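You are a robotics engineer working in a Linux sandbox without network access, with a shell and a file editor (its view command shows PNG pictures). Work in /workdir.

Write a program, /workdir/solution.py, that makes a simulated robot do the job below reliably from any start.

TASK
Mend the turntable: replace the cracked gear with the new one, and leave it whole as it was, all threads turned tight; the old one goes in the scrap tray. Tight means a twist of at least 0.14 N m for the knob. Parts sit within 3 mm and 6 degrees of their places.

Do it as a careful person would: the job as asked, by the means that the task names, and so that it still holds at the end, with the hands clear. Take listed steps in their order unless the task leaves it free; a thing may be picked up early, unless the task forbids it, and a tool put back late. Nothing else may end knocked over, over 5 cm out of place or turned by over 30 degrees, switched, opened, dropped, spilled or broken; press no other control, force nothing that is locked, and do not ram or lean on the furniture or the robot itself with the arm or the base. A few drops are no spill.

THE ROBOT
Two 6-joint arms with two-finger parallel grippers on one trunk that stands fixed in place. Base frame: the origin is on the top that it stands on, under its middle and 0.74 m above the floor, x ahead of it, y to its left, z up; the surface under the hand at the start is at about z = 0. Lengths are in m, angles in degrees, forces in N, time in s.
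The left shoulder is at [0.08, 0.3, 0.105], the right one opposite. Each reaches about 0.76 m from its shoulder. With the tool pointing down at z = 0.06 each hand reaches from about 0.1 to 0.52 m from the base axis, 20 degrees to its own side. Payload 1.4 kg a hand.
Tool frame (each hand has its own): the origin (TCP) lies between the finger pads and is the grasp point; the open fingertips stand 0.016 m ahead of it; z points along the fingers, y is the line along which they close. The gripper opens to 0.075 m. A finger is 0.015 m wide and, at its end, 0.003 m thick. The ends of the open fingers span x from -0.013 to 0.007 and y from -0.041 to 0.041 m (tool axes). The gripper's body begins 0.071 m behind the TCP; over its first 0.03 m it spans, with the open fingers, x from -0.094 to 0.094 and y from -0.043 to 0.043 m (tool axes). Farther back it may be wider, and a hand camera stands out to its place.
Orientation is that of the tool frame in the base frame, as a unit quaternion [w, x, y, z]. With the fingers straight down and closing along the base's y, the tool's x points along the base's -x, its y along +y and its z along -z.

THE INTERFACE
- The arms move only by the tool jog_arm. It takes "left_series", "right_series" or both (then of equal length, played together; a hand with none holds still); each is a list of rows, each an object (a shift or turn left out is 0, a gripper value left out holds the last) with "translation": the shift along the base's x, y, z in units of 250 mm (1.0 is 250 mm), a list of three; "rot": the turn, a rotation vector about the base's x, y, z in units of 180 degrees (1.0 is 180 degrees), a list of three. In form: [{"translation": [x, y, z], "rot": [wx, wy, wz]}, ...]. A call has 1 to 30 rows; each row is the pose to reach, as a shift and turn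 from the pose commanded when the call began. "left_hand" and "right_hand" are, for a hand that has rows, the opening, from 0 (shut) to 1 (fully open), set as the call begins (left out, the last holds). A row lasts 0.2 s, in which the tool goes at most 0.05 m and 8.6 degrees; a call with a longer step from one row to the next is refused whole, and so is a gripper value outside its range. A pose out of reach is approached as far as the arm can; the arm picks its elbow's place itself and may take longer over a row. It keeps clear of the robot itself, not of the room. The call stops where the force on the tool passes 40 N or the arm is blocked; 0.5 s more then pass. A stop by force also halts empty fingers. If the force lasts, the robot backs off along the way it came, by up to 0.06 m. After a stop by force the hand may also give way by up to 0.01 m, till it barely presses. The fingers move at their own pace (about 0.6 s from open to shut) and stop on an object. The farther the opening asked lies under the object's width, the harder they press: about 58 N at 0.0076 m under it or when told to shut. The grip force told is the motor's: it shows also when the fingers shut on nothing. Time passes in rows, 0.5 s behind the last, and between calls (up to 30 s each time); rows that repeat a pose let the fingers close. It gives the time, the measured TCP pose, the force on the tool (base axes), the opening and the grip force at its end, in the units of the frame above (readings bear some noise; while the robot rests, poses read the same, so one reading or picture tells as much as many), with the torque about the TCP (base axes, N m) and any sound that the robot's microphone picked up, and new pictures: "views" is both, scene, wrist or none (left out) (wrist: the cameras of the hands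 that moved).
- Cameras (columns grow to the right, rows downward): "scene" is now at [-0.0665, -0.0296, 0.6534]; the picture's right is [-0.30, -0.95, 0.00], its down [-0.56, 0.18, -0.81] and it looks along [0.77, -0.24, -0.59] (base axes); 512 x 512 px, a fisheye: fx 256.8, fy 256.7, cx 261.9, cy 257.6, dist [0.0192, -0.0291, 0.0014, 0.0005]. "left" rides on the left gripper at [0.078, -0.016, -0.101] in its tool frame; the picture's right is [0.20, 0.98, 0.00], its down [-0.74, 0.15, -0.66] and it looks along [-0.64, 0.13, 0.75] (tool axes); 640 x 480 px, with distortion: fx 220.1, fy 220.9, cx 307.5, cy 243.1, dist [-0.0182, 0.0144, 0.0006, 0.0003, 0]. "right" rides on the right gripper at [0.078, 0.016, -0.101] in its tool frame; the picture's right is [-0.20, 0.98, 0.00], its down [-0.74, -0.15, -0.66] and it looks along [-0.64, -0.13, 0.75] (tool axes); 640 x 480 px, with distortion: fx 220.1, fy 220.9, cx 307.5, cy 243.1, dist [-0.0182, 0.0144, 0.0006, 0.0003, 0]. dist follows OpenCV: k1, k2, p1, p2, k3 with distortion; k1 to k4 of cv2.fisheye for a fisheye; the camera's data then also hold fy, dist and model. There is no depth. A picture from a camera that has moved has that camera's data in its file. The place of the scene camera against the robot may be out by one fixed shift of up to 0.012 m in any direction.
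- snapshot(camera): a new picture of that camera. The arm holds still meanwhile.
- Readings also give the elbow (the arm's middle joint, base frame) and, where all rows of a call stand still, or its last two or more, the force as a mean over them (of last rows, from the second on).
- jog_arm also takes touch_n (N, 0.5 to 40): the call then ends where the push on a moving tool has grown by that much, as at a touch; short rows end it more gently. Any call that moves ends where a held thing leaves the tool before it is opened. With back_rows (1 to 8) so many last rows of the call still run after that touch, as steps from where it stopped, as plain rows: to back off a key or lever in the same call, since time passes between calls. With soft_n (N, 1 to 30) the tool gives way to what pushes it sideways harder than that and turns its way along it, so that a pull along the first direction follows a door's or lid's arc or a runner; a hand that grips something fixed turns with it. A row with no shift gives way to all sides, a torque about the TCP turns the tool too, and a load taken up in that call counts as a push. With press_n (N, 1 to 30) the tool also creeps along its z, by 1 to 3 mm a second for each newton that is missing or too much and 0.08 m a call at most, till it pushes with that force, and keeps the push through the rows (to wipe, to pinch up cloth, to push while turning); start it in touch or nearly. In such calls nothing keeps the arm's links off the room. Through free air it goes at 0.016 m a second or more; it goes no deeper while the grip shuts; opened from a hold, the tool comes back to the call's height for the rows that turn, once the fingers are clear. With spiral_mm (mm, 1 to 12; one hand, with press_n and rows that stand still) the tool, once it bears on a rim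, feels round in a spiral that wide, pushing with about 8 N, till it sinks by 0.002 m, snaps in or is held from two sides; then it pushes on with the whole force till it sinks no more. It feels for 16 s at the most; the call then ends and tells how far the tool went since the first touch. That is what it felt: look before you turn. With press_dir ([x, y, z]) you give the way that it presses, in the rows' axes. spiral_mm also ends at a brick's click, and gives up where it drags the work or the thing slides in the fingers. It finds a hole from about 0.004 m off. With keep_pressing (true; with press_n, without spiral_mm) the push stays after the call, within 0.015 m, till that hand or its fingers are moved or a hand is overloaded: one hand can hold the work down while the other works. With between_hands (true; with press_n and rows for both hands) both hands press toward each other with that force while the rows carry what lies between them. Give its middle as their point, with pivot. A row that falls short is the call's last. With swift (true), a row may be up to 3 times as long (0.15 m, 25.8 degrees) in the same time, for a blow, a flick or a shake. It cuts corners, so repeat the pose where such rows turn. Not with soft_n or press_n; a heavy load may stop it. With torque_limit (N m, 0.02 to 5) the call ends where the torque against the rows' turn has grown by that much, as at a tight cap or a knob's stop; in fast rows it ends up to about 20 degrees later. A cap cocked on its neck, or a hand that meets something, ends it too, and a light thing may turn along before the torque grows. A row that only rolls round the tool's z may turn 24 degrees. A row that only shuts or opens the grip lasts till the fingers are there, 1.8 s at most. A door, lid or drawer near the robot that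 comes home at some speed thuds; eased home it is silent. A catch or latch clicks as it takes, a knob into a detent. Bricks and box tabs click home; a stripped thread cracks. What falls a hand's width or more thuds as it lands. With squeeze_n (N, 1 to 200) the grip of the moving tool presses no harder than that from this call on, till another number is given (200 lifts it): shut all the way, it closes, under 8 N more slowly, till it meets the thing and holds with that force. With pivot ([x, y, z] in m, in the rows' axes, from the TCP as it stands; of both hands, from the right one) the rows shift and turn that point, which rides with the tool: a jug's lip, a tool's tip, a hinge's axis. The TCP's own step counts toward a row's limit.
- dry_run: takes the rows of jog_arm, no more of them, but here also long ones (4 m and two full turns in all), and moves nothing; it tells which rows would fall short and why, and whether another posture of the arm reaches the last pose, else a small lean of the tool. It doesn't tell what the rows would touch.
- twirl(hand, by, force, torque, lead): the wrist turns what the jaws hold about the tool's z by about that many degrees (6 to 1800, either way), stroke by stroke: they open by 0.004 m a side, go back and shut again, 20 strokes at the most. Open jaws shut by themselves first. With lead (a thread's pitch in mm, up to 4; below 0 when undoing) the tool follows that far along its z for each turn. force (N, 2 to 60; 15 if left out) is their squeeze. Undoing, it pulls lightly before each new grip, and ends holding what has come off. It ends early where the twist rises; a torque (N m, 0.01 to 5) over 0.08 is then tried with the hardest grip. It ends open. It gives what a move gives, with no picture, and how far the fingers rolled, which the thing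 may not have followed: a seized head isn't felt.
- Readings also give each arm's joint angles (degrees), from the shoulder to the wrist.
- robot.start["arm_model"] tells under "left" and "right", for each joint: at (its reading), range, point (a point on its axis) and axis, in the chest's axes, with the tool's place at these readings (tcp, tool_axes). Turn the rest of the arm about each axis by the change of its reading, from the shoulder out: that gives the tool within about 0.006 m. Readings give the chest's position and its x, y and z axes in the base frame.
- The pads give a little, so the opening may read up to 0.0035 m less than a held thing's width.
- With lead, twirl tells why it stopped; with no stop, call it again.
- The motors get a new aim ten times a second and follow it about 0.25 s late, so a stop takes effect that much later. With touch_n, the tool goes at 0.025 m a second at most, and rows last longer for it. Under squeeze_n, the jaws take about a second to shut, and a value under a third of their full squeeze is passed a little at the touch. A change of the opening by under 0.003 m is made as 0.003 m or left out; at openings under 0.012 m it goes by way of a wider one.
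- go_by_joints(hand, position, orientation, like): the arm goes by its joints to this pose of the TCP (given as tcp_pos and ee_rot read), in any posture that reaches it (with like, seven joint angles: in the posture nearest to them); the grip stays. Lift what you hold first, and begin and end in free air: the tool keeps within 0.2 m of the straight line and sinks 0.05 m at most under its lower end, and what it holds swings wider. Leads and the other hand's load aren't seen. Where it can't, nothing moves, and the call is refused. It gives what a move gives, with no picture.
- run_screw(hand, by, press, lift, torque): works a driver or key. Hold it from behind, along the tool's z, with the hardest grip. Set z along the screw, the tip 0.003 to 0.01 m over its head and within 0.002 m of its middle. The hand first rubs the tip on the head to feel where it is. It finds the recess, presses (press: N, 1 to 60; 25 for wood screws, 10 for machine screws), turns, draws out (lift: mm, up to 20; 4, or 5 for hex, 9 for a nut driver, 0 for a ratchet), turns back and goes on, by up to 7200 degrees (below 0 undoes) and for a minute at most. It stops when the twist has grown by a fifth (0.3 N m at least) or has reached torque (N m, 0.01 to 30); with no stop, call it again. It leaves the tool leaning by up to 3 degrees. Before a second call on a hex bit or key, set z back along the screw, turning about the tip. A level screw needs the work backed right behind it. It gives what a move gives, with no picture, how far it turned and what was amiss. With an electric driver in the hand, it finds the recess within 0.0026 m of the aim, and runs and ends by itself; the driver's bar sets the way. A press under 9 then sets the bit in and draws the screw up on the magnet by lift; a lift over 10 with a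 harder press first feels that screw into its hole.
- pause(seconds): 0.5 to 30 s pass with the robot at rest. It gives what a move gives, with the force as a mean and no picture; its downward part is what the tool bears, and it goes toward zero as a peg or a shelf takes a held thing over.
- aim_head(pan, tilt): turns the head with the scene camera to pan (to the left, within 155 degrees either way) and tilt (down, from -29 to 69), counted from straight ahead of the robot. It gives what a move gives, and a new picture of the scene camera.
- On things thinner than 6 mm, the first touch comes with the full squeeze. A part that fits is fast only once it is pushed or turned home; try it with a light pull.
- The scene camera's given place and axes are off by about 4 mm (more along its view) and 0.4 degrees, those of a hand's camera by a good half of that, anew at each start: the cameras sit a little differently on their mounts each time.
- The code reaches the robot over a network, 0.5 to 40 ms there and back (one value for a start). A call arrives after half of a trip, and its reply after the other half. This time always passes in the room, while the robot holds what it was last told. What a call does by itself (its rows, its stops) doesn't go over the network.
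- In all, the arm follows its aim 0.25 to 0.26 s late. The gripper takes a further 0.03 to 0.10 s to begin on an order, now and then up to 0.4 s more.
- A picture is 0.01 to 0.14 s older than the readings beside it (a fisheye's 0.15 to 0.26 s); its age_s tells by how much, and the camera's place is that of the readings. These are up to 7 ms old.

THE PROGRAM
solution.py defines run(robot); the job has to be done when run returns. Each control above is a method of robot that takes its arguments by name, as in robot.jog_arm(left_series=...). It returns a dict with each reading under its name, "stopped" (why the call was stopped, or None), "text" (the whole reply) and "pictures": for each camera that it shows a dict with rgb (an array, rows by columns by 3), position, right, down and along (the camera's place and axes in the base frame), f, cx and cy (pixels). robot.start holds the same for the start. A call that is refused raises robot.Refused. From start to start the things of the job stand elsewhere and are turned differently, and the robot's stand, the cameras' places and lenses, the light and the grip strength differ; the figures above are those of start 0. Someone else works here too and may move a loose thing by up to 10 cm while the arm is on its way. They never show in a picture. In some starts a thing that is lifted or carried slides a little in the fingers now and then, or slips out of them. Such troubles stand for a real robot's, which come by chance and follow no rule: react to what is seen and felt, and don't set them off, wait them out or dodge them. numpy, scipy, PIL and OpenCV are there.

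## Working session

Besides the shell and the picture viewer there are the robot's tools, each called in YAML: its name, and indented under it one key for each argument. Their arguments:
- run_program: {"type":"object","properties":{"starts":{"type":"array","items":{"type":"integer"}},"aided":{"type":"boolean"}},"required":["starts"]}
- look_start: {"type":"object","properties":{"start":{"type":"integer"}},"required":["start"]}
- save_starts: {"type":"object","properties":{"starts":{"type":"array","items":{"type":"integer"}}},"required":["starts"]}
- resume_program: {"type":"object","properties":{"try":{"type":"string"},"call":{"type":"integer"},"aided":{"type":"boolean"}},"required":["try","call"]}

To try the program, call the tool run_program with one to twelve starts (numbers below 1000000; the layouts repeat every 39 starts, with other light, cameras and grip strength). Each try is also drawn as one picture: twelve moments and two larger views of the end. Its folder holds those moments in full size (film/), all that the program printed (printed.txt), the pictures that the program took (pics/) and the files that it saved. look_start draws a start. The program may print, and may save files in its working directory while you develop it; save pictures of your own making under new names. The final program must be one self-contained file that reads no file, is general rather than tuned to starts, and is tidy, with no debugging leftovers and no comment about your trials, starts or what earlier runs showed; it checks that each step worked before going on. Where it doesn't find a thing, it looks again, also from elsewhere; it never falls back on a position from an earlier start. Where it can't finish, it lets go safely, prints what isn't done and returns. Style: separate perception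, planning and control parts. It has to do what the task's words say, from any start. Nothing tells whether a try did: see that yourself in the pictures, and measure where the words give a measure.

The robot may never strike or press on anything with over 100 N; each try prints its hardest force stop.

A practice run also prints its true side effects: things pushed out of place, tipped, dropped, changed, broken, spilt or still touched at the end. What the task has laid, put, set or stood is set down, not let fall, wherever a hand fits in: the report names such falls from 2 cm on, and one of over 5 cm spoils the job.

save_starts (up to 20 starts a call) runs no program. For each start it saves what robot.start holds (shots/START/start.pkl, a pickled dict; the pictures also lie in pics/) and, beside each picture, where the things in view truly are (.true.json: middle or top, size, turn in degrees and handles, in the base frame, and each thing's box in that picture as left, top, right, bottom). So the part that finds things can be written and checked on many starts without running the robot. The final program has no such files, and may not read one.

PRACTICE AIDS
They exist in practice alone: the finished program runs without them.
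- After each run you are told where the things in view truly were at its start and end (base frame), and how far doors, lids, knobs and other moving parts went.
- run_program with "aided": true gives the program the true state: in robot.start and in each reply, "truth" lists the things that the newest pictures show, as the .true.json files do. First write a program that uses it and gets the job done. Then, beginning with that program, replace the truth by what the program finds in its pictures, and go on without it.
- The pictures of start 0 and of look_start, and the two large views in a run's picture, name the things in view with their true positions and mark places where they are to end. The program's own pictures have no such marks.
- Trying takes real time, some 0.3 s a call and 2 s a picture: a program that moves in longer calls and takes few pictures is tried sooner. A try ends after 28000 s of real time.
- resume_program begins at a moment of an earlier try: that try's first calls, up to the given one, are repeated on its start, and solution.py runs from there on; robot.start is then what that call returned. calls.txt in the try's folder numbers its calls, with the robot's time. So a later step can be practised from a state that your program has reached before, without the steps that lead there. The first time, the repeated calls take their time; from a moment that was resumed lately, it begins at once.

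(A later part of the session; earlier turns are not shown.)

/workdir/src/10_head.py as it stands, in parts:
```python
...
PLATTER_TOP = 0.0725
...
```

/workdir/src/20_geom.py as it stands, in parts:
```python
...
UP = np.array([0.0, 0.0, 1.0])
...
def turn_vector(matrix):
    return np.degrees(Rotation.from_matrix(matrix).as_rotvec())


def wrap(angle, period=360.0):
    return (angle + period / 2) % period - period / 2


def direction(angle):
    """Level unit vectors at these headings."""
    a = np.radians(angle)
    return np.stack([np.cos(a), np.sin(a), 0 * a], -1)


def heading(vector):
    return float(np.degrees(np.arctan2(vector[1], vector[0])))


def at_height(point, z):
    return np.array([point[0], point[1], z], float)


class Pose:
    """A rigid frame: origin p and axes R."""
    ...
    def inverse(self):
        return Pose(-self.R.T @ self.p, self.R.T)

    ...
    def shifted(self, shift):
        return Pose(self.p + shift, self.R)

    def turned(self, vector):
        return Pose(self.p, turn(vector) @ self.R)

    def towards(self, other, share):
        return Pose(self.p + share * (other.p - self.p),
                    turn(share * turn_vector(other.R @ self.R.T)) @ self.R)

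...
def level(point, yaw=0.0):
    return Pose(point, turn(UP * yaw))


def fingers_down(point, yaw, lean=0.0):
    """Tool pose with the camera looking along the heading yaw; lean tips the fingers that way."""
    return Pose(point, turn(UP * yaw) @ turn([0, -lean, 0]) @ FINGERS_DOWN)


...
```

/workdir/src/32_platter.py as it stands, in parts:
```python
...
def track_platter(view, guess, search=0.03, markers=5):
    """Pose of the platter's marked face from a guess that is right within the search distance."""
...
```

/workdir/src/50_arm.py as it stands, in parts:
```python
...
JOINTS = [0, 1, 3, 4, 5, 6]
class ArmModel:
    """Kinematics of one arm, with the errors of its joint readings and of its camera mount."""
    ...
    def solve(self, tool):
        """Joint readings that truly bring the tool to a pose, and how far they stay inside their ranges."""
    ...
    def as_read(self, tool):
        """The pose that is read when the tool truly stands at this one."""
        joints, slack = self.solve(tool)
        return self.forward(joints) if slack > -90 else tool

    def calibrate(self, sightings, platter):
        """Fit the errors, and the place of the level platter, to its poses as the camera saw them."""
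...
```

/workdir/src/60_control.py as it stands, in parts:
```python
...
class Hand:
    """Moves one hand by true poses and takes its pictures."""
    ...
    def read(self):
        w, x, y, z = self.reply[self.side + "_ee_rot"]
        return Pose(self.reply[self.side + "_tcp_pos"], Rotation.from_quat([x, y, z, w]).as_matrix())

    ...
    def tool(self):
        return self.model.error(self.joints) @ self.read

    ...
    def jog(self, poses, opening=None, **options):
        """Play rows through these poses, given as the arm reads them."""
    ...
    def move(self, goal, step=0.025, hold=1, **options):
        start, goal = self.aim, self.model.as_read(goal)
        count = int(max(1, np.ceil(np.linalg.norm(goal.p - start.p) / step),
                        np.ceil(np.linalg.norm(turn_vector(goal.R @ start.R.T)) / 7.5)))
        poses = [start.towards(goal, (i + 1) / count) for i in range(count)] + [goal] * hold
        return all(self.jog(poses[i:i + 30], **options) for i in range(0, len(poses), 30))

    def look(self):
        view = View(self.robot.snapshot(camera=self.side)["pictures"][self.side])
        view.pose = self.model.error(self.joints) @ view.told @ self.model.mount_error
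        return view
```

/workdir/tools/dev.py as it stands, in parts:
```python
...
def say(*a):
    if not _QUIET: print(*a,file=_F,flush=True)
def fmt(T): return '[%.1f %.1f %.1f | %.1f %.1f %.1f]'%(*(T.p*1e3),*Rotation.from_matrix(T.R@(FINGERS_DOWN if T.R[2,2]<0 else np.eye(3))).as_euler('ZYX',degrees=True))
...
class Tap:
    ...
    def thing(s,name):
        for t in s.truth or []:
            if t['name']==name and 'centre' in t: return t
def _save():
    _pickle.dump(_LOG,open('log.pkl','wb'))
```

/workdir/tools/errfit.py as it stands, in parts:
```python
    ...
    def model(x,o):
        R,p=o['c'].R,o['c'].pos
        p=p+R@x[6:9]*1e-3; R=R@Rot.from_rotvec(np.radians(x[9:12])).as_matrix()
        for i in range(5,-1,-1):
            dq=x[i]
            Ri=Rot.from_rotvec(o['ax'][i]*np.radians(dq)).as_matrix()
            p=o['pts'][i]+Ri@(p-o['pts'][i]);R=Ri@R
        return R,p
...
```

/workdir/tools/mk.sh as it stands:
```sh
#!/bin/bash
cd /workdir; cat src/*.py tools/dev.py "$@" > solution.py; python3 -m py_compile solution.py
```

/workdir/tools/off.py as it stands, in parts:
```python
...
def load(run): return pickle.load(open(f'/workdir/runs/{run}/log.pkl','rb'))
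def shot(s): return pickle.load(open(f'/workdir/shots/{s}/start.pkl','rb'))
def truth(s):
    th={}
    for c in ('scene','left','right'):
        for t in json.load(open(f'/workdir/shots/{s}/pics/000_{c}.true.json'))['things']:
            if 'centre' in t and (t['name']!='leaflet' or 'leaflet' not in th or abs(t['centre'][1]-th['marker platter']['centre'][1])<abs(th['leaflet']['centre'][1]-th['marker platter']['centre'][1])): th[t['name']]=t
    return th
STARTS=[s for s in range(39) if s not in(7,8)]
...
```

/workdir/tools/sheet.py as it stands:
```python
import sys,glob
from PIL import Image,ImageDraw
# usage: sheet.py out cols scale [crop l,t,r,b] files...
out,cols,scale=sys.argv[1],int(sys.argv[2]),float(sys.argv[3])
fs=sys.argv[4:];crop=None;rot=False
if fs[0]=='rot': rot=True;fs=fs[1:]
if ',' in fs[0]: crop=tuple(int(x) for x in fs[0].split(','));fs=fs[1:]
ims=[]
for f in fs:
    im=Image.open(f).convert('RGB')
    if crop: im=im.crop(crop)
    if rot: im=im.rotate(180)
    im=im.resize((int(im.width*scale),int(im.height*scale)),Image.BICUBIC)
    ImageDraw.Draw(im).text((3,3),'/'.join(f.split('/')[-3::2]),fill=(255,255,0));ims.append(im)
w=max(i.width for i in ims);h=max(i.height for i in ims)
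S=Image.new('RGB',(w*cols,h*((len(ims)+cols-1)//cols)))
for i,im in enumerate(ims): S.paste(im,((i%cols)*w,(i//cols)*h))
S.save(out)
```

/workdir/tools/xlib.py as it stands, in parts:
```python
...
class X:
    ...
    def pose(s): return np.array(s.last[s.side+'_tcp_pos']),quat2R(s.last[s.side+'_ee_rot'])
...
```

View /workdir/view/a.png

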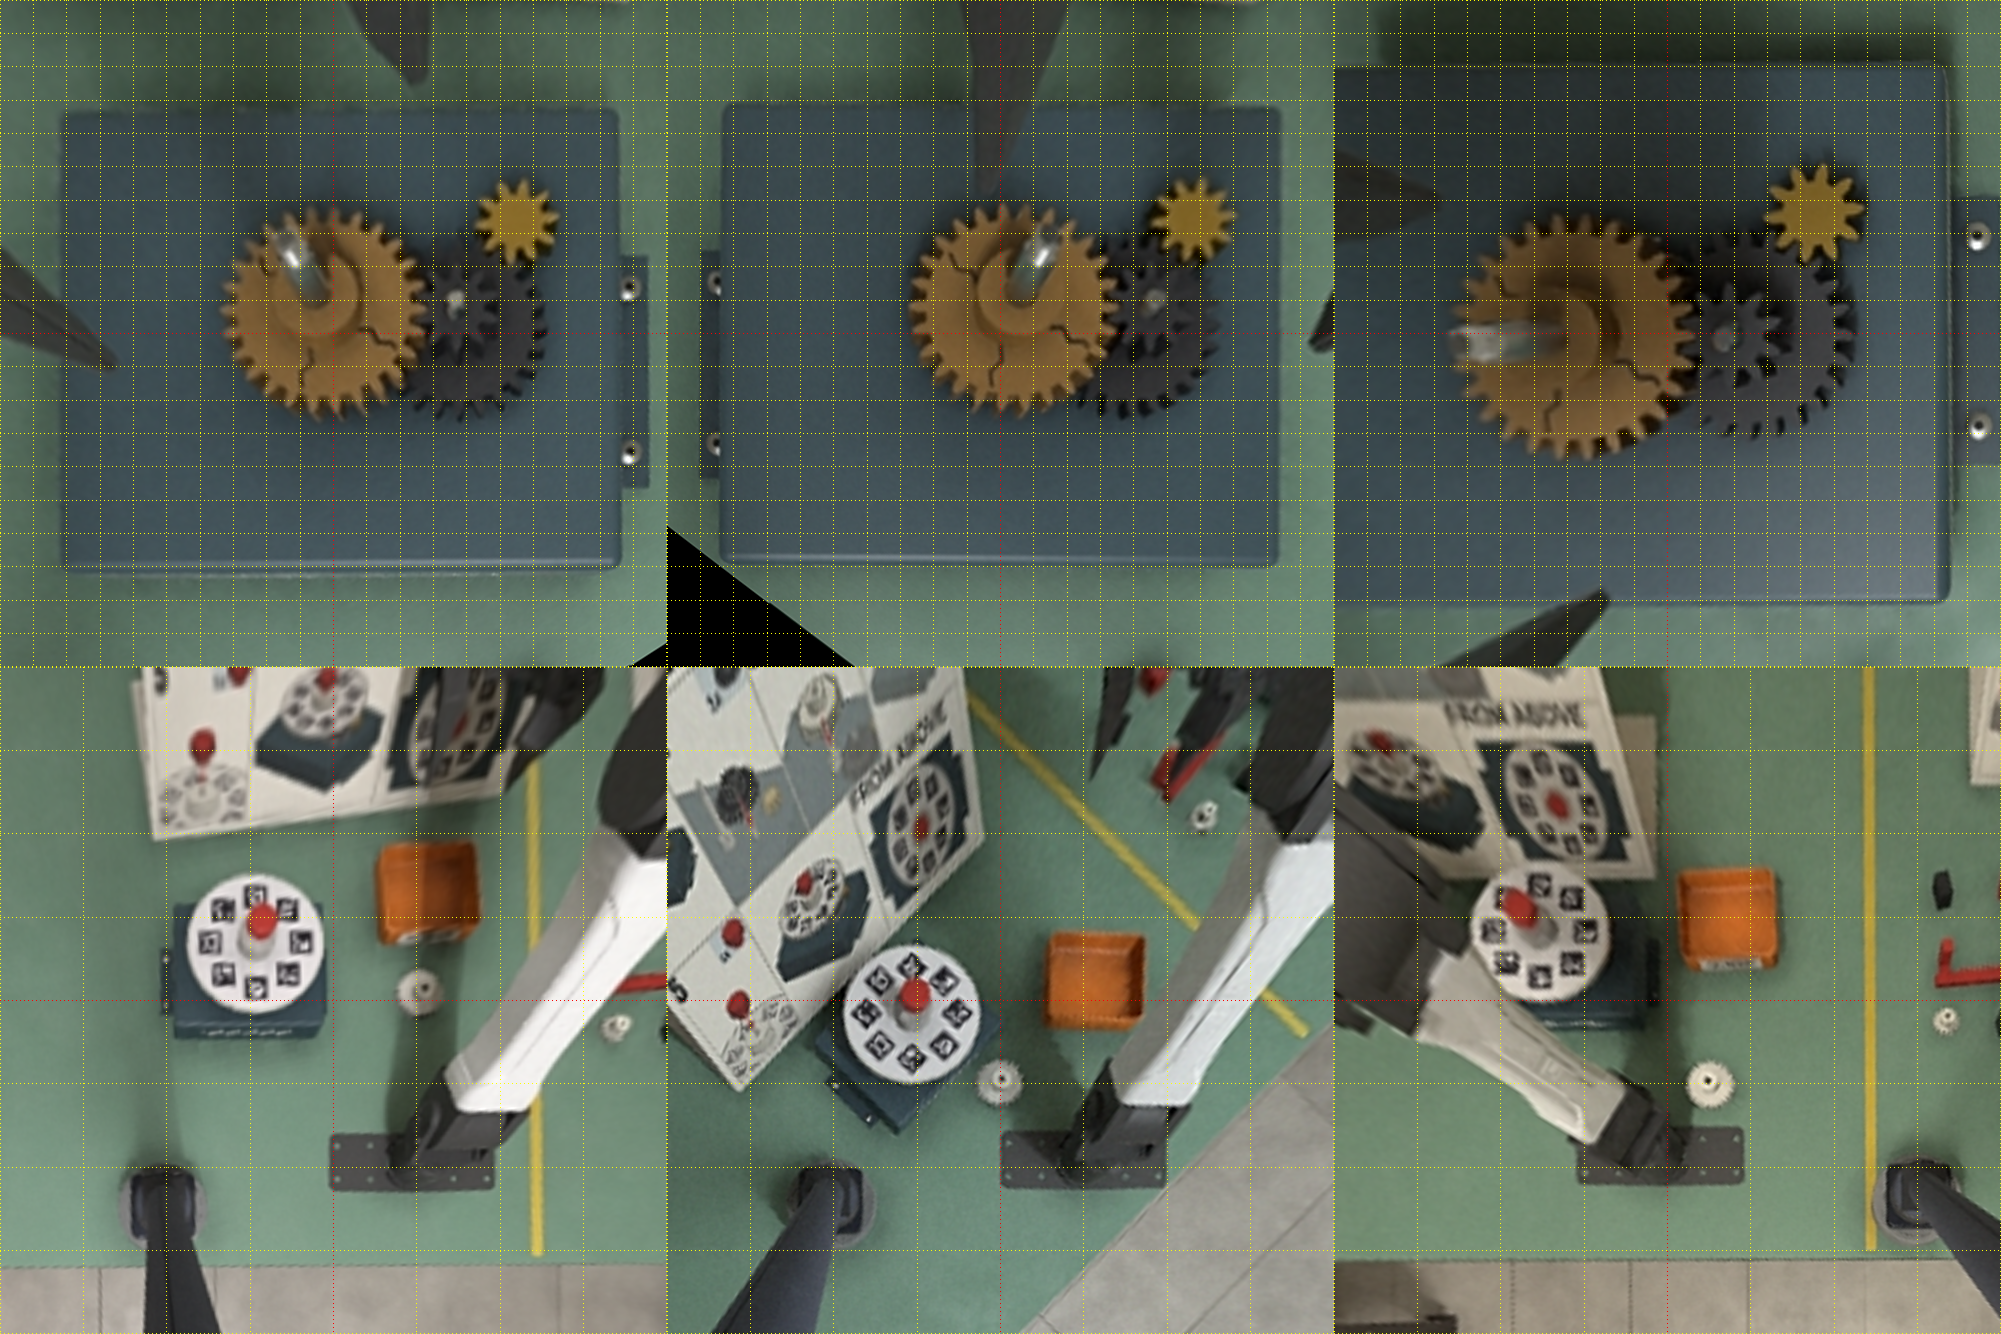

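```bash
cd /workdir; cat > /tmp/b.py <<'E'
exec(open('/workdir/tools/off.py').read())
for s in STARTS:
    t=truth(s); st=shot(s); P=np.array(t['marker platter']['centre']); foot=np.array([0.06,0.3 if P[1]>0.1 else -0.3,0])
    def f(n):
        if n not in t: return '-'
        c=np.array(t[n]['centre']); return '(%.3f %.3f %.3f y%4d r%.2f)'%(*c,t[n]['yaw'],np.hypot(*(c-foot)[:2]))
    print(s,f('marker platter'),'G',f('new gear'),'T',f('scrap tray'),'L',f('leaflet'),st['head pan, tilt'])
E
python3 /tmp/b.py; python3 tools/sheet.py view/b.png 2 1.5 shots/3/pics/000_right.png shots/31/pics/000_scene.png
```

```text
0 (0.277 -0.100 0.077 y -90 r0.30) G (0.260 -0.348 0.010 y -39 r0.21) T (0.406 -0.295 0.014 y-112 r0.35) L (0.517 0.008 0.133 y -95 r0.55) [-17.5, 36.1]
1 (0.277 -0.100 0.077 y -90 r0.30) G (0.146 -0.233 0.010 y-109 r0.11) T (0.368 -0.288 0.014 y-109 r0.31) L (0.566 -0.125 0.133 y -95 r0.54) [2.0, 42.7]
2 (0.267 -0.158 0.077 y -45 r0.25) G (0.225 -0.348 0.010 y  72 r0.17) T (0.422 -0.306 0.014 y -62 r0.36) L (0.485 -0.057 0.133 y -47 r0.49) [-35.0, 60.0]
3 (0.277 -0.100 0.077 y -90 r0.30) G (0.258 -0.307 0.010 y -74 r0.20) T (0.371 -0.312 0.014 y -87 r0.31) L (0.567 -0.188 0.133 y -83 r0.52) [10.8, 63.6]
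4 (0.227 -0.100 0.077 y -90 r0.26) G (0.369 -0.099 0.010 y-174 r0.37) T (0.309 -0.319 0.014 y -71 r0.25) L (0.537 -0.207 0.133 y -87 r0.49) [2.5, 47.1]
5 (0.277 -0.100 0.077 y -90 r0.30) G (0.303 -0.280 0.010 y 138 r0.24) T (0.436 -0.301 0.014 y -67 r0.38) L (0.518 0.003 0.133 y -91 r0.55) [-29.9, 68.8]
6 (0.267 -0.158 0.077 y -45 r0.25) G (0.278 -0.373 0.010 y 117 r0.23) T (0.485 -0.244 0.014 y -45 r0.43) L (0.375 0.086 0.133 y -39 r0.50) [-1.8, 35.0]
9 (0.277 -0.100 0.077 y -90 r0.30) G (0.218 -0.227 0.010 y -14 r0.17) T (0.307 -0.385 0.014 y  -7 r0.26) L (0.593 -0.123 0.133 y -84 r0.56) [-5.9, 68.8]
10 (0.267 -0.158 0.077 y -45 r0.25) G (0.274 -0.381 0.010 y  72 r0.23) T (0.413 -0.304 0.014 y -66 r0.35) L (0.520 -0.004 0.133 y -52 r0.55) [-26.8, 54.2]
11 (0.267 -0.158 0.077 y -45 r0.25) G (0.291 -0.388 0.010 y-155 r0.25) T (0.434 -0.333 0.014 y-158 r0.38) L (0.556 -0.051 0.133 y -64 r0.55) [-43.8, 34.0]
12 (0.277 -0.100 0.077 y -90 r0.30) G (0.127 -0.187 0.010 y 117 r0.13) T (0.308 -0.297 0.014 y -98 r0.25) L (0.540 -0.207 0.133 y -82 r0.49) [-8.7, 56.3]
13 (0.277 0.400 0.077 y -90 r0.24) G (0.160 0.218 0.010 y -36 r0.13) T (0.328 0.188 0.014 y -78 r0.29) L (0.541 0.465 0.133 y -95 r0.51) [42.7, 64.2]
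14 (0.277 -0.100 0.077 y -90 r0.30) G (0.154 -0.161 0.010 y  87 r0.17) T (0.292 -0.294 0.014 y -89 r0.23) L (0.540 -0.082 0.133 y -85 r0.53) [-47.2, 56.1]
15 (0.277 -0.100 0.077 y -90 r0.30) G (0.155 -0.115 0.010 y  45 r0.21) T (0.290 -0.312 0.014 y -60 r0.23) L (0.556 -0.051 0.133 y -87 r0.55) [-54.1, 68.2]
16 (0.267 -0.158 0.077 y -45 r0.25) G (0.313 -0.391 0.010 y  50 r0.27) T (0.457 -0.339 0.014 y 153 r0.40) L (0.583 -0.027 0.133 y -40 r0.59) [-13.0, 38.1]
17 (0.277 -0.150 0.077 y -90 r0.26) G (0.163 -0.200 0.010 y  88 r0.14) T (0.315 -0.393 0.014 y-127 r0.27) L (0.547 -0.056 0.133 y -83 r0.54) [-31.8, 66.7]
18 (0.227 -0.100 0.077 y -90 r0.26) G (0.088 -0.141 0.010 y -91 r0.16) T (0.282 -0.262 0.014 y  24 r0.23) L (0.553 -0.227 0.133 y -87 r0.50) [-14.4, 66.1]
19 (0.277 -0.100 0.077 y -90 r0.30) G (0.215 -0.222 0.010 y-149 r0.17) T (0.369 -0.283 0.014 y -88 r0.31) L (0.562 -0.015 0.133 y -97 r0.58) [-46.0, 67.9]
20 (0.267 -0.158 0.077 y -45 r0.25) G (0.358 -0.440 0.010 y-140 r0.33) T (0.430 -0.263 0.014 y -55 r0.37) L (0.475 -0.018 0.133 y -46 r0.50) [-19.6, 37.0]
21 (0.277 -0.100 0.077 y -90 r0.30) G (0.270 -0.319 0.010 y  36 r0.21) T (0.432 -0.293 0.014 y -75 r0.37) L (0.559 0.019 0.133 y -78 r0.59) [-41.9, 57.2]
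22 (0.267 -0.158 0.077 y -45 r0.25) G (0.272 -0.373 0.010 y-149 r0.22) T (0.422 -0.285 0.014 y -78 r0.36) L (0.535 -0.010 0.133 y -51 r0.56) [-18.7, 54.1]
23 (0.277 -0.100 0.077 y -90 r0.30) G (0.160 -0.189 0.010 y-113 r0.15) T (0.243 -0.378 0.014 y  86 r0.20) L (0.545 -0.004 0.133 y -88 r0.57) [-15.8, 68.8]
24 (0.277 -0.100 0.077 y -90 r0.30) G (0.268 -0.218 0.011 y  -3 r0.22) T (0.345 -0.377 0.014 y 169 r0.30) L (0.559 0.008 0.133 y -74 r0.59) [-28.7, 37.2]
25 (0.267 -0.158 0.077 y -45 r0.25) G (0.356 -0.398 0.010 y  77 r0.31) T (0.478 -0.338 0.014 y  -4 r0.42) L (0.479 -0.021 0.133 y -47 r0.50) [-23.0, 50.8]
26 (0.267 -0.158 0.077 y -45 r0.25) G (0.307 -0.342 0.010 y -88 r0.25) T (0.456 -0.210 0.014 y -69 r0.41) L (0.487 0.064 0.133 y -48 r0.56) [5.3, 68.8]
27 (0.277 -0.100 0.077 y -90 r0.30) G (0.149 -0.195 0.010 y -15 r0.14) T (0.299 -0.307 0.014 y   7 r0.24) L (0.548 -0.216 0.133 y-107 r0.50) [-48.0, 68.8]
28 (0.277 -0.100 0.077 y -90 r0.30) G (0.166 -0.176 0.010 y 152 r0.16) T (0.255 -0.298 0.014 y -90 r0.20) L (0.597 -0.198 0.133 y -83 r0.55) [4.3, 39.8]
29 (0.267 -0.158 0.077 y -45 r0.25) G (0.317 -0.344 0.010 y 146 r0.26) T (0.464 -0.318 0.014 y  10 r0.40) L (0.440 0.034 0.133 y -55 r0.51) [-21.3, 65.7]
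30 (0.277 0.400 0.077 y -90 r0.24) G (0.253 0.204 0.010 y  25 r0.22) T - L (0.493 0.488 0.133 y -89 r0.47) [50.9, 42.2]
31 (0.196 -0.087 0.077 y -45 r0.25) G (0.149 -0.197 0.010 y-117 r0.14) T (0.264 -0.304 0.014 y  88 r0.20) L (0.357 0.035 0.133 y -44 r0.45) [-32.2, 68.8]
32 (0.277 0.400 0.077 y -90 r0.24) G (0.141 0.238 0.010 y   2 r0.10) T (0.329 0.214 0.014 y -88 r0.28) L (0.484 0.512 0.133 y -90 r0.47) [58.0, 52.0]
33 (0.277 -0.100 0.077 y -90 r0.30) G (0.144 -0.157 0.010 y-138 r0.17) T (0.333 -0.268 0.014 y -68 r0.27) L (0.560 -0.195 0.133 y -86 r0.51) [-37.2, 45.5]
34 (0.267 -0.158 0.077 y -45 r0.25) G (0.371 -0.388 0.010 y-127 r0.32) T (0.475 -0.267 0.014 y -42 r0.42) L (0.501 0.031 0.133 y -55 r0.55) [-52.0, 64.7]
35 (0.267 -0.158 0.077 y -45 r0.25) G (0.222 -0.351 0.010 y  29 r0.17) T (0.463 -0.312 0.014 y -78 r0.40) L (0.581 -0.021 0.133 y -38 r0.59) [-30.4, 66.2]
36 (0.277 -0.100 0.077 y -90 r0.30) G (0.177 -0.136 0.010 y   7 r0.20) T (0.253 -0.297 0.014 y -91 r0.19) L (0.598 -0.170 0.133 y -92 r0.55) [2.1, 67.3]
37 (0.267 -0.158 0.077 y -45 r0.25) G (0.320 -0.358 0.010 y  69 r0.27) T (0.476 -0.185 0.014 y -39 r0.43) L (0.481 0.088 0.133 y -50 r0.57) [-43.3, 47.2]
38 (0.277 -0.100 0.077 y -90 r0.30) G (0.182 -0.219 0.010 y 130 r0.15) T (0.330 -0.279 0.014 y -67 r0.27) L (0.570 -0.165 0.133 y -99 r0.53) [-3.1, 47.5]
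```

View /workdir/view/b.png

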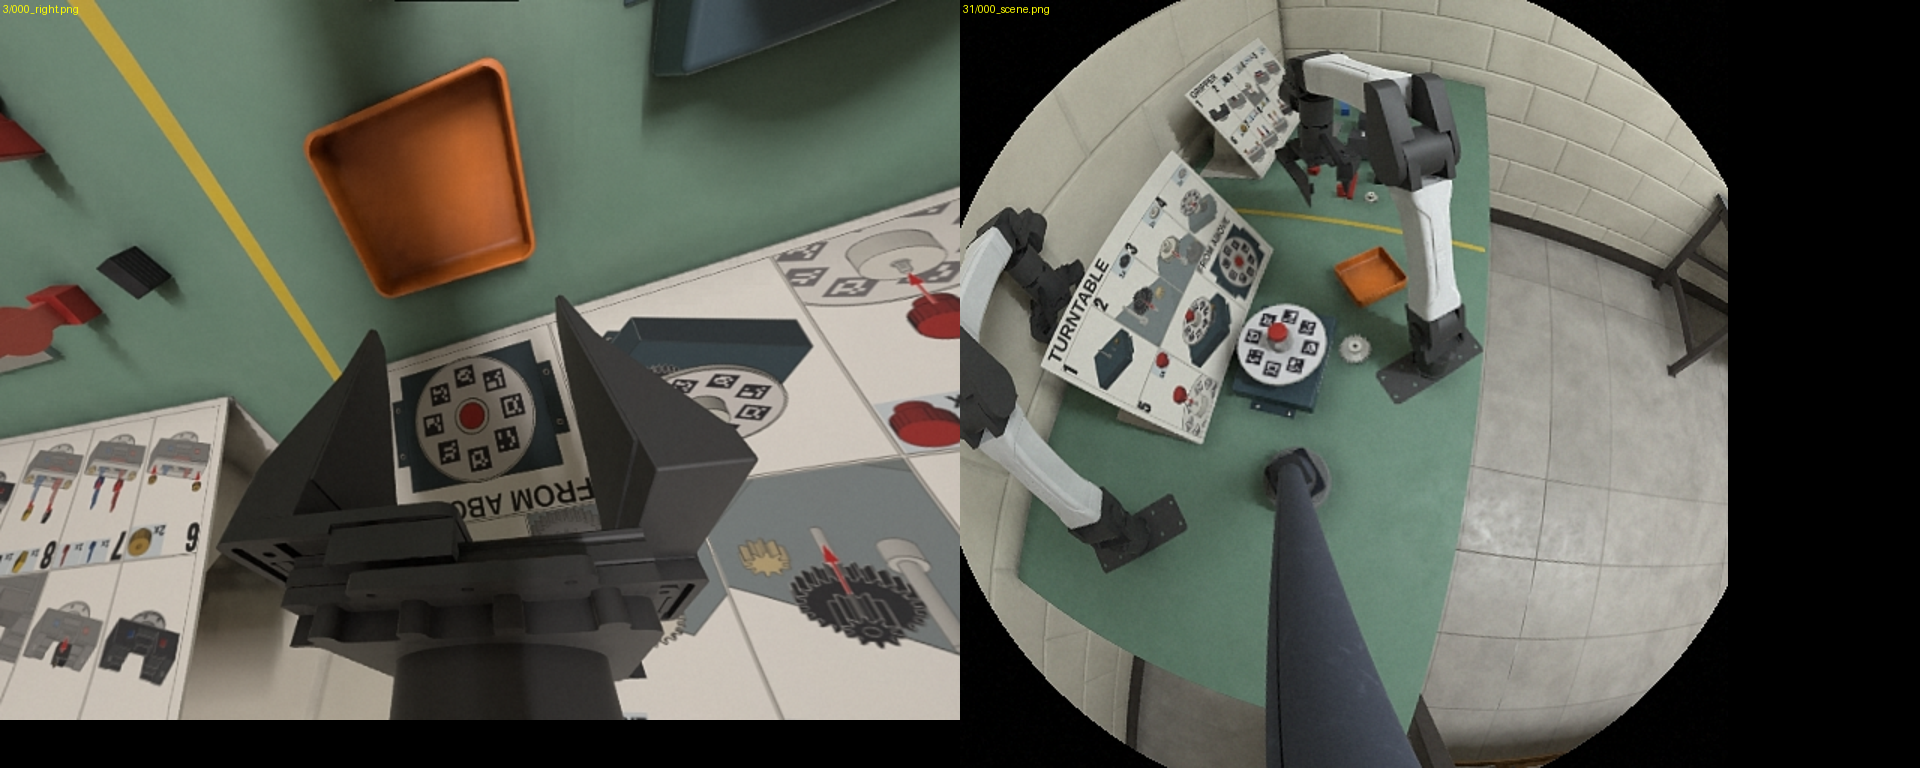

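```bash
cd /workdir; cat > /tmp/c.py <<'E'
exec(open('/workdir/tools/off.py').read())
L=load('010_start0'); m=ArmModel(L[0][2],'right')
def rd(r):
    w,x,y,z=r['right_ee_rot']; return Pose(r['right_tcp_pos'],Rotation.from_quat([x,y,z,w]).as_matrix())
aim=rd(L[0][2]); qprev=m.solve(aim)[0]
n=0
for i,(name,kw,r) in enumerate(L):
    if name!='jog_arm': continue
    rows=kw['right_series']; P=[aim.shifted(np.array(x['translation'])*0.25).turned(np.array(x['rot'])*180) for x in rows]
    a0=aim; aim=P[-1]
    if r['stopped']: print(i,'stopped'); break
    qa=m.solve(aim)[0]; q=m.solve(rd(r))[0]
    print(i,'dq',(q-qprev).round(2),'lag',(qa-q).round(2),'mm',((aim.p-rd(r).p)*1e3).round(1), 'jr',(np.array(r['right_joint angles'])[JOINTS]-q).round(2))
    qprev=q
E
python3 /tmp/c.py; sed -n 1,60p runs/010_start0/dev.txt | cut -c1-220
```

```text
1 dq [ -0.22 -12.94  10.81   2.24   0.11   0.24] lag [-0.03 -0.08 -0.1   0.52  0.34  0.08] mm [-1.9 -1.1  1.1] jr [-0.03 -0.08  0.04 -0.01 -0.05 -0.02]
2 dq [42.53  3.43 -4.72  1.32 -0.15  0.34] lag [ 0.09  0.02  0.22  0.08  0.49 -0.26] mm [-0.  -1.6 -0.8] jr [ 0.04 -0.11  0.06 -0.03 -0.01  0.04]
4 dq [  5.4   -5.04   9.1   -2.25  -1.04 -64.23] lag [ 0.14 -0.48  0.43 -0.61 -0.52 -0.6 ] mm [-0.8  2.1  0. ] jr [ 0.04 -0.06  0.06  0.02 -0.07  0.07]
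6 dq [-6.14 -1.99 -9.84 -3.56 -1.47 58.1 ] lag [ 0.21  0.19 -0.51 -0.08  0.47  0.81] mm [1.3 1.7 1.3] jr [-0.02  0.13 -0.1   0.08 -0.1  -0.02]
8 dq [-7.17  2.01  9.67  2.61  1.3  62.32] lag [-0.11 -0.25  0.09  0.42 -0.57  0.48] mm [-2.3  0.   1.5] jr [ 0.05 -0.08  0.14 -0.03  0.11  0.06]
10 dq [  7.26   5.22  -3.45  -1.62  -0.29 -61.3 ] lag [ 0.07  0.15  0.15 -0.22 -0.35 -0.82] mm [-0.1  0.9 -1.5] jr [ 0.08 -0.   -0.12  0.18  0.1   0.06]
12 dq [ 0.17  0.06  0.32 -0.16 -0.07 -0.6 ] lag [-0.08  0.08 -0.05 -0.17 -0.29 -0.25] mm [ 0.6  0.8 -0.3] jr [ 0.02  0.04 -0.14  0.14 -0.03 -0.03]
13 dq [-0.22  0.14 -0.17  0.07 -0.25  0.03] lag [ 0.06  0.02  0.06 -0.4  -0.32 -0.52] mm [ 0.6  1.6 -0.7] jr [ 0.04 -0.1   0.03 -0.03  0.02 -0.06]
14 dq [ 0.22 -0.11  0.21 -0.32  0.07 -0.14] lag [-0.02  0.08 -0.04 -0.32 -0.43 -0.66] mm [ 0.7  1.6 -0.5] jr [ 0.02  0.01  0.01 -0.   -0.05  0.08]
16 stopped
  #133 jog_arm t=222.8 series=7 [146.5 -150.2 137.3 | 30.8 1.4 2.2] F [1.6, 1.6, 0.4] Mz 0.02 w 28.1 57.7
  #134 jog_arm t=224.5 series=6 [145.8 -151.5 38.8 | 30.1 2.0 2.0] F [-1.7, 0.9, 1.9] Mz -0.05 w 28.1 58.5
> knob ([0.147, -0.152, 0.026], 129.0, 0) [149.7 -151.9 37.5 | 25.0 0.5 -0.0]
  #136 jog_arm t=226.4 series=6 touch_n=5 [144.4 -153.1 25.7 | 30.3 2.2 1.4] F [-2.3, -4.5, 1.7] Mz 0.01 w 28.1 57.9 stopped in row 6: TOUCH; aim on line
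> knob ([0.147, -0.154, 0.013], 129.0, 1) [148.3 -153.4 24.4 | 25.2 0.7 -0.6]
  #138 jog_arm t=227.4 series=1 hand=0.6 [144.9 -152.6 25.8 | 29.9 2.3 1.8] F [-0.1, 1.3, 0.2] Mz -0.03 w 45.1 0.1
  #139 jog_arm t=228.5 series=3 [146.5 -149.3 59.9 | 30.3 1.6 2.1] F [1.3, 0.6, -2.3] Mz 0.01 w 45.1 0.2
> knob ([0.146, -0.159, 0.011], 129.0, 0) [150.4 -149.6 58.5 | 25.2 0.1 0.1]
  #141 jog_arm t=229.9 series=4 hand=0.85 [147.0 -149.7 129.8 | 30.5 1.4 2.2] F [0.6, 0.4, -3.0] Mz 0.01 w 64.0 0.0
  #142 jog_arm t=231.9 series=7 [278.9 -99.4 128.9 | 47.4 0.2 2.3] F [-5.6, -3.5, -2.4] Mz -0.07 w 64.0 0.2
> above platter seen [280.6 -102.2 72.7 | 5.6 0.3 -0.1] tool by model [281.0 -101.5 129.4 | 42.3 -0.2 -0.0] tool by eye [281.4 -100.8 129.2 | 35.5 -0.5 -0.1]
  #144 jog_arm t=233.3 series=4 [276.3 -100.4 91.5 | 47.7 0.8 2.4] F [-1.1, 0.0, 1.8] Mz -0.05 w 64.0 0.1
  #145 jog_arm t=234.8 series=1 hand=0.0 [277.1 -101.0 91.8 | 47.7 0.8 2.2] F [3.0, 2.7, 3.6] Mz -0.03 w 39.1 57.8
> grip platter seen [280.5 -100.9 72.8 | 6.1 0.0 -0.0] tool by model [279.3 -103.0 92.3 | 42.6 0.4 -0.2] tool by eye [279.6 -103.4 92.0 | 35.3 0.3 -0.2]
  #147 jog_arm t=236.1 series=3 [277.1 -100.8 97.8 | 47.7 0.9 2.3] F [-3.3, -2.6, -3.6] Mz 0.01 w 39.1 58.1
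> lift platter seen [280.7 -100.6 78.8 | 6.1 0.1 -0.1] tool by model [279.2 -102.8 98.3 | 42.6 0.5 -0.2] tool by eye [279.4 -103.4 100.5 | 35.4 0.4 -0.1]
> marker platter ([0.277, -0.1, 0.082], -83.0, 0) [279.2 -102.8 98.3 | 42.6 0.5 -0.2]
  #149 jog_arm t=237.6 series=4 [277.0 -100.7 107.8 | 47.8 1.0 2.3] F [-2.3, -2.4, -4.1] Mz -0.04 w 39.1 57.9
> lift platter seen [280.4 -100.4 88.7 | 6.1 0.2 -0.1] tool by model [279.1 -102.7 108.3 | 42.7 0.6 -0.1] tool by eye [279.5 -103.6 110.5 | 35.5 0.4 -0.1]
> marker platter ([0.277, -0.1, 0.092], -83.0, 0) [279.1 -102.7 108.3 | 42.7 0.6 -0.1]
  #151 jog_arm t=239.1 series=4 [278.0 -100.1 117.3 | 47.8 0.8 2.4] F [-3.0, -2.7, -4.0] Mz -0.04 w 39.1 58.5
> lift platter seen [281.2 -99.9 98.3 | 6.1 0.1 -0.0] tool by model [280.1 -102.2 117.8 | 42.8 0.4 -0.1] tool by eye [279.7 -103.5 120.5 | 35.5 0.4 -0.1]
> marker platter ([0.278, -0.099, 0.102], -83.0, 0) [280.1 -102.2 117.8 | 42.8 0.4 -0.1]
  #153 jog_arm t=240.6 series=4 [279.0 -99.2 132.4 | 47.8 0.4 2.4] F [-2.4, -1.3, -4.2] Mz 0.0 w 39.1 57.9
> lift platter seen [282.3 -98.9 113.7 | 6.1 -0.3 0.3] tool by model [281.1 -101.3 132.9 | 42.7 0.0 0.0] tool by eye [279.7 -103.6 135.3 | 35.4 0.4 -0.0]
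> marker platter ([0.279, -0.097, 0.117], -83.0, 0) [281.1 -101.3 132.9 | 42.7 0.0 0.0]
  #155 jog_arm t=243.1 series=9 [105.5 -22.8 134.8 | 48.4 1.9 2.0] F [-0.8, -4.8, -4.6] Mz 0.06 w 39.1 57.7
  #157 jog_arm t=244.7 series=5 [100.3 -35.7 54.0 | 48.3 5.0 2.5] F [10.6, -2.7, 30.5] Mz -0.41 w 39.5 58.0
> marker platter ([0.101, -0.033, 0.042], -85.0, 20) [104.1 -34.4 53.1 | 43.2 3.5 0.4]
  #159 jog_arm t=245.8 series=8 touch_n=5 [100.9 -34.0 57.9 | 48.4 4.0 3.6] F [6.1, -3.8, 18.4] Mz -0.28 w 39.5 58.0 stopped in row 3: TOUCH; aim on line
> marker platter ([0.101, -0.034, 0.041], -85.0, 21) [104.7 -32.8 57.1 | 43.3 2.6 1.5]
  #161 jog_arm t=246.8 series=1 hand=0.85 [104.9 -40.6 57.2 | 48.7 4.5 1.5] F [7.3, -3.3, 16.4] Mz -0.13 w 63.0 0.0
  #162 jog_arm t=248.4 series=5 [102.7 -34.3 140.9 | 48.7 4.3 2.6] F [1.1, -0.4, -3.2] Mz 0.04 w 63.4 0.1
> marker platter ([0.099, -0.039, 0.035], -91.0, 21) [106.5 -33.2 140.0 | 43.6 2.7 0.5]
  #164 jog_arm t=250.6 series=9 [262.2 -106.2 157.9 | 47.7 2.7 3.7] F [-5.5, -4.4, -3.2] Mz -0.04 w 63.4 0.0 right hand out of reach, approached as far as the arm can: row 8 (row 8: joint 4 at its end (1 is at the should
> cracked gear ([0.277, -0.1, 0.056], -90.0, 0) [264.3 -108.3 158.2 | 42.6 2.4 1.1]
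  #166 jog_arm t=251.8 series=3 [269.0 -112.2 130.7 | 48.1 3.3 3.8] F [0.2, 0.3, 2.0] Mz -0.07 w 63.4 0.0
> cracked gear ([0.277, -0.1, 0.056], -90.0, 0) [271.0 -114.4 131.1 | 43.0 3.1 1.1]
  #168 jog_arm t=254.6 series=11 [266.8 -116.5 130.0 | -21.2 5.0 1.1] F [1.7, 2.1, -0.1] Mz 0.03 w 63.4 0.0
> cracked gear ([0.277, -0.1, 0.056], -90.0, 0) [272.1 -118.5 128.5 | -26.2 2.7 -0.1]
  #170 jog_arm t=259.2 series=20 [269.3 -111.5 127.5 | 117.7 0.4 3.3] F [4.4, 4.1, 1.8] Mz -0.03 w 63.4 0.1
> cracked gear ([0.277, -0.1, 0.056], -90.0, 0) [271.3 -117.2 129.7 | 112.7 2.5 1.6]
  #172 jog_arm t=262.0 series=11 [242.8 -143.1 110.6 | 49.1 3.6 3.3] F [3.5, 3.5, 0.9] Mz 0.04 w 63.4 0.0
> cracked gear ([0.277, -0.1, 0.056], -90.0, 0) [244.7 -145.4 110.7 | 44.0 3.4 0.5]
```

```bash
cd /workdir; cat > tools/x5.py <<'E'
def calib(robot):
    T=robot.thing('marker platter'); P=np.array(T['centre']); side='left' if P[1]>0.1 else 'right'
    h=Hand(robot,side); az=heading(P-h.model.foot)
    platter=level(at_height(P,PLATTER_TOP),T['yaw']+90)
    h.move(fingers_down(h.model.foot+direction(0)*0.28+UP*0.16,0))
    S=[]
    for dr,z,yaw,lean in [(0,.15,0,0),(0,.15,70,0),(0.02,.2,0,15),(0,.15,-70,0),(0.0,.135,0,0)]:
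        h.move(fingers_down(at_height(platter.p+direction(az)*dr,z),az+yaw,lean),hold=2)
        v=h.look(); p=track_platter(v,platter)
        if p is None: say('none'); continue
        S.append((h.joints,v.told,v.pose.inverse()@p)); platter=h.model.calibrate(S,platter)
    say('cal',h.model.offsets.round(2),h.model.mount_error.p*1e3,fmt(platter))
    return h,platter,az
def main(robot):
    h,platter,az=calib(robot); P=platter.p
    def go(p,z,yaw,**kw):
        h.move(fingers_down(at_height(p,z),yaw),**kw); h.aim=h.aim.towards(h.read,0.5)
    def settle(p,z,yaw,n=5):
        goal=fingers_down(at_height(p,z),yaw)
        for i in range(n):
            d=goal.p-h.tool.p; r=turn_vector(goal.R@h.tool.R.T)
            say('   settle',(d*1e3).round(1),r.round(1))
            if np.linalg.norm(d)<0.0005 and np.linalg.norm(r)<0.6: break
            h.jog([h.aim.shifted(d).turned(r)]*2)
        h.aim=h.read
    def tr(n,tag=''):
        h.look(); k=robot.thing(n); say('>',tag,n,k and (k['centre'],k['yaw'],k['tilt']),fmt(h.tool)); return k
    def lower(z,n=10,step=0.004):
        d=z-h.tool.p[2]; c=int(np.ceil(abs(d)/step))
        return h.jog([h.aim.shifted(UP*d*(i+1)/c) for i in range(c)]+[h.aim.shifted(UP*d)],touch_n=n)
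    def sarc(y0,y1,z0,z1,da=20,**kw):
        n=int(np.ceil(abs(y1-y0)/da))
        Q=[h.model.as_read(fingers_down(at_height(P,z0+(z1-z0)*(i+1)/n),az+y0+(y1-y0)*(i+1)/n)) for i in range(n)]
        return h.jog(Q+Q[-1:],swift=True,**kw)
    z=0.111
    go(P,0.135,az-90,opening=0.6); go(P,z,az-90); settle(P,z,az-90)
    for i in range(18):
        h.jog([h.aim],opening=0.0)
        sarc(-90,90,z,z+0.0005)
        if i>9:
            z0=h.tool.p[2]
            h.jog([h.aim.shifted(UP*0.005)]*2); dz=h.tool.p[2]-z0; say('>',i,'dz %.1f'%(dz*1e3))
            if dz>0.0025: break
            h.jog([h.aim.shifted(-UP*0.005)],opening=0.6)
        else: h.jog([h.aim],opening=0.6)
        z+=0.0005
        sarc(90,-90,z,z)
    go(P,0.135,az+90); k=tr('knob'); kz=h.tool.p[2]-k['centre'][2]+0.0105
    K=np.array([0.15,-0.15,0])
    go(K,0.135,25); go(K,kz+0.012,25); tr('knob'); lower(kz-0.002); tr('knob'); h.jog([h.aim],opening=0.6); tr('knob'); go(K,0.06,25); k=tr('knob'); K=np.array(k['centre'])
    go(K,0.13,25,opening=0.75); go(P,0.13,az); go(P,0.1,az); settle(P,0.0915,az); h.jog([h.aim],opening=0.0); go(P,0.13,az,step=0.008); tr('marker platter')
    Q=np.array([0.15,0.06,0]); qa=heading(Q-h.model.foot)
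    go(Q,0.125,qa); go(Q,0.04,qa); tr('marker platter'); lower(0.0255-0.002); tr('marker platter'); h.jog([h.aim],opening=0.75); go(Q,0.12,qa); k=tr('marker platter'); Q=np.array(k['centre']); qyaw=k['yaw']
    go(P,0.13,az,opening=0.55); tr('cracked gear'); go(P,0.085,az); settle(P,0.074,az); k=tr('cracked gear'); phase=k['yaw']; h.jog([h.aim],opening=0.0); tr('cracked gear'); go(P,0.135,az,step=0.008); tr('cracked gear')
    h.robot.snapshot(camera='scene'); T=np.array(robot.thing('scrap tray')['centre']); ta=heading(T-h.model.foot)
    go(T,0.125,ta); go(T,0.045,ta); tr('cracked gear'); lower(0.032-0.002); tr('cracked gear'); h.jog([h.aim],opening=0.55); go(T,0.11,ta); tr('cracked gear')
    h.robot.snapshot(camera='scene'); G=np.array(robot.thing('new gear')['centre']); ga=heading(G-h.model.foot)
    go(G,0.11,ga); k=tr('new gear'); G=np.array(k['centre']); go(G,0.06,ga); tr('new gear'); go(G,0.038,ga); settle(G,0.028,ga); tr('new gear'); h.jog([h.aim],opening=0.0); tr('new gear')
    go(G,0.135,ga); tr('new gear'); go(P,0.135,az); k=tr('new gear')
    ya=az+wrap(phase-k['yaw']+6.9,360/26)
    go(P,0.135,ya); settle(P,0.127,ya); tr('new gear','hover'); say('CALL',robot.n)
    lower(0.072); tr('new gear','lowered')
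    if h.tool.p[2]>0.079:
        for i in range(3):
            h.jog([h.aim.turned(UP*a) for a in (1,2,3,4,5)],press_n=5); tr('new gear','twist')
            if h.tool.p[2]<0.077: break
    h.jog([h.aim],opening=0.55); h.aim=h.read; go(P,0.135,az); tr('new gear','released'); say('CALL',robot.n)
    h.jog([h.aim],opening=0.75); qa=az+wrap(qyaw+90)
    go(Q,0.12,qa); tr('marker platter'); go(Q,0.04,qa); settle(Q,0.0255,qa); h.jog([h.aim],opening=0.0); go(Q,0.125,qa); go(P,0.135,az); tr('marker platter')
    settle(P+[0.003,0,0],0.124,az); tr('marker platter','hover'); say('CALL',robot.n)
    lower(0.089); tr('marker platter','lowered')
    if h.tool.p[2]>0.1:
        h.jog([h.aim]*2,press_n=8,spiral_mm=5); tr('marker platter','spiral'); h.aim=h.read; lower(0.089); tr('marker platter','lowered')
    h.jog([h.aim],opening=0.75); h.aim=h.read; go(P,0.135,az); tr('marker platter','released'); say('CALL',robot.n)
    h.jog([h.aim],opening=0.6); go(K,0.13,25); k=tr('knob'); K=np.array(k['centre']); go(K,0.06,25); tr('knob'); go(K,0.035,25); settle(K,0.023,25); tr('knob'); h.jog([h.aim],opening=0.0); go(K,0.135,25); go(P,0.135,az+90); tr('knob')
    settle(P,0.122,az+90); tr('knob','hover'); say('CALL',robot.n)
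    lower(0.113,n=8); tr('knob','lowered'); z=h.tool.p[2]-0.001
    for i in range(4):
        sarc(90,-90,z,z-0.0005,torque_limit=0.25); tr('knob','turned'); z-=0.0005
        h.jog([h.aim],opening=0.6); tr('knob','open'); sarc(-90,90,z,z); h.jog([h.aim],opening=0.0)
    say('CALL',robot.n)
def run(robot):
    try: main(Tap(robot))
    finally: _save()
E
tools/mk.sh tools/x5.py
```

```text
(no output)
```

run_program:
  starts: [0]
  aided: true

```text
start 0: the program ran to its end; ended at 286 s after 227 calls; force stops 0; side effects: turn knob is still touched; picture: runs/011_start0/film.png
truly, at the start (base frame, m): new gear middle [0.26, -0.348, 0.01], turned -39.0 degrees; marker platter middle [0.277, -0.1, 0.077], turned -90.0 degrees; knob middle [0.277, -0.1, 0.098], turned -90.0 degrees; scrap tray top [0.406, -0.295, 0.004], turned -112.0 degrees; scrap tray middle [0.406, -0.295, 0.014], turned -112.0 degrees; rubber pad middle [0.367, -0.535, 0.012], turned -75.0 degrees; leaflet middle [0.517, 0.008, 0.133], turned -95.0 degrees; toothed rack middle [0.282, -0.576, 0.017], turned -85.0 degrees; pinion middle [0.217, -0.54, 0.009], turned 0.0 degrees; gripper finger middle [0.377, -0.615, 0.043], turned -100.0 degrees; servo middle [0.215, -0.62, 0.025], turned -78.0 degrees
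truly, at the end (base frame, m): new gear middle [0.27, -0.25, 0.01], turned -40.0 degrees; marker platter middle [0.277, -0.1, 0.071], turned -91.0 degrees; knob middle [0.277, -0.1, 0.101], turned 79.0 degrees; cracked gear middle [0.404, -0.299, 0.014], turned -132.0 degrees; scrap tray top [0.406, -0.296, 0.004], turned -112.0 degrees; scrap tray middle [0.406, -0.296, 0.014], turned -112.0 degrees; leaflet middle [0.517, 0.008, 0.133], turned -95.0 degrees
```

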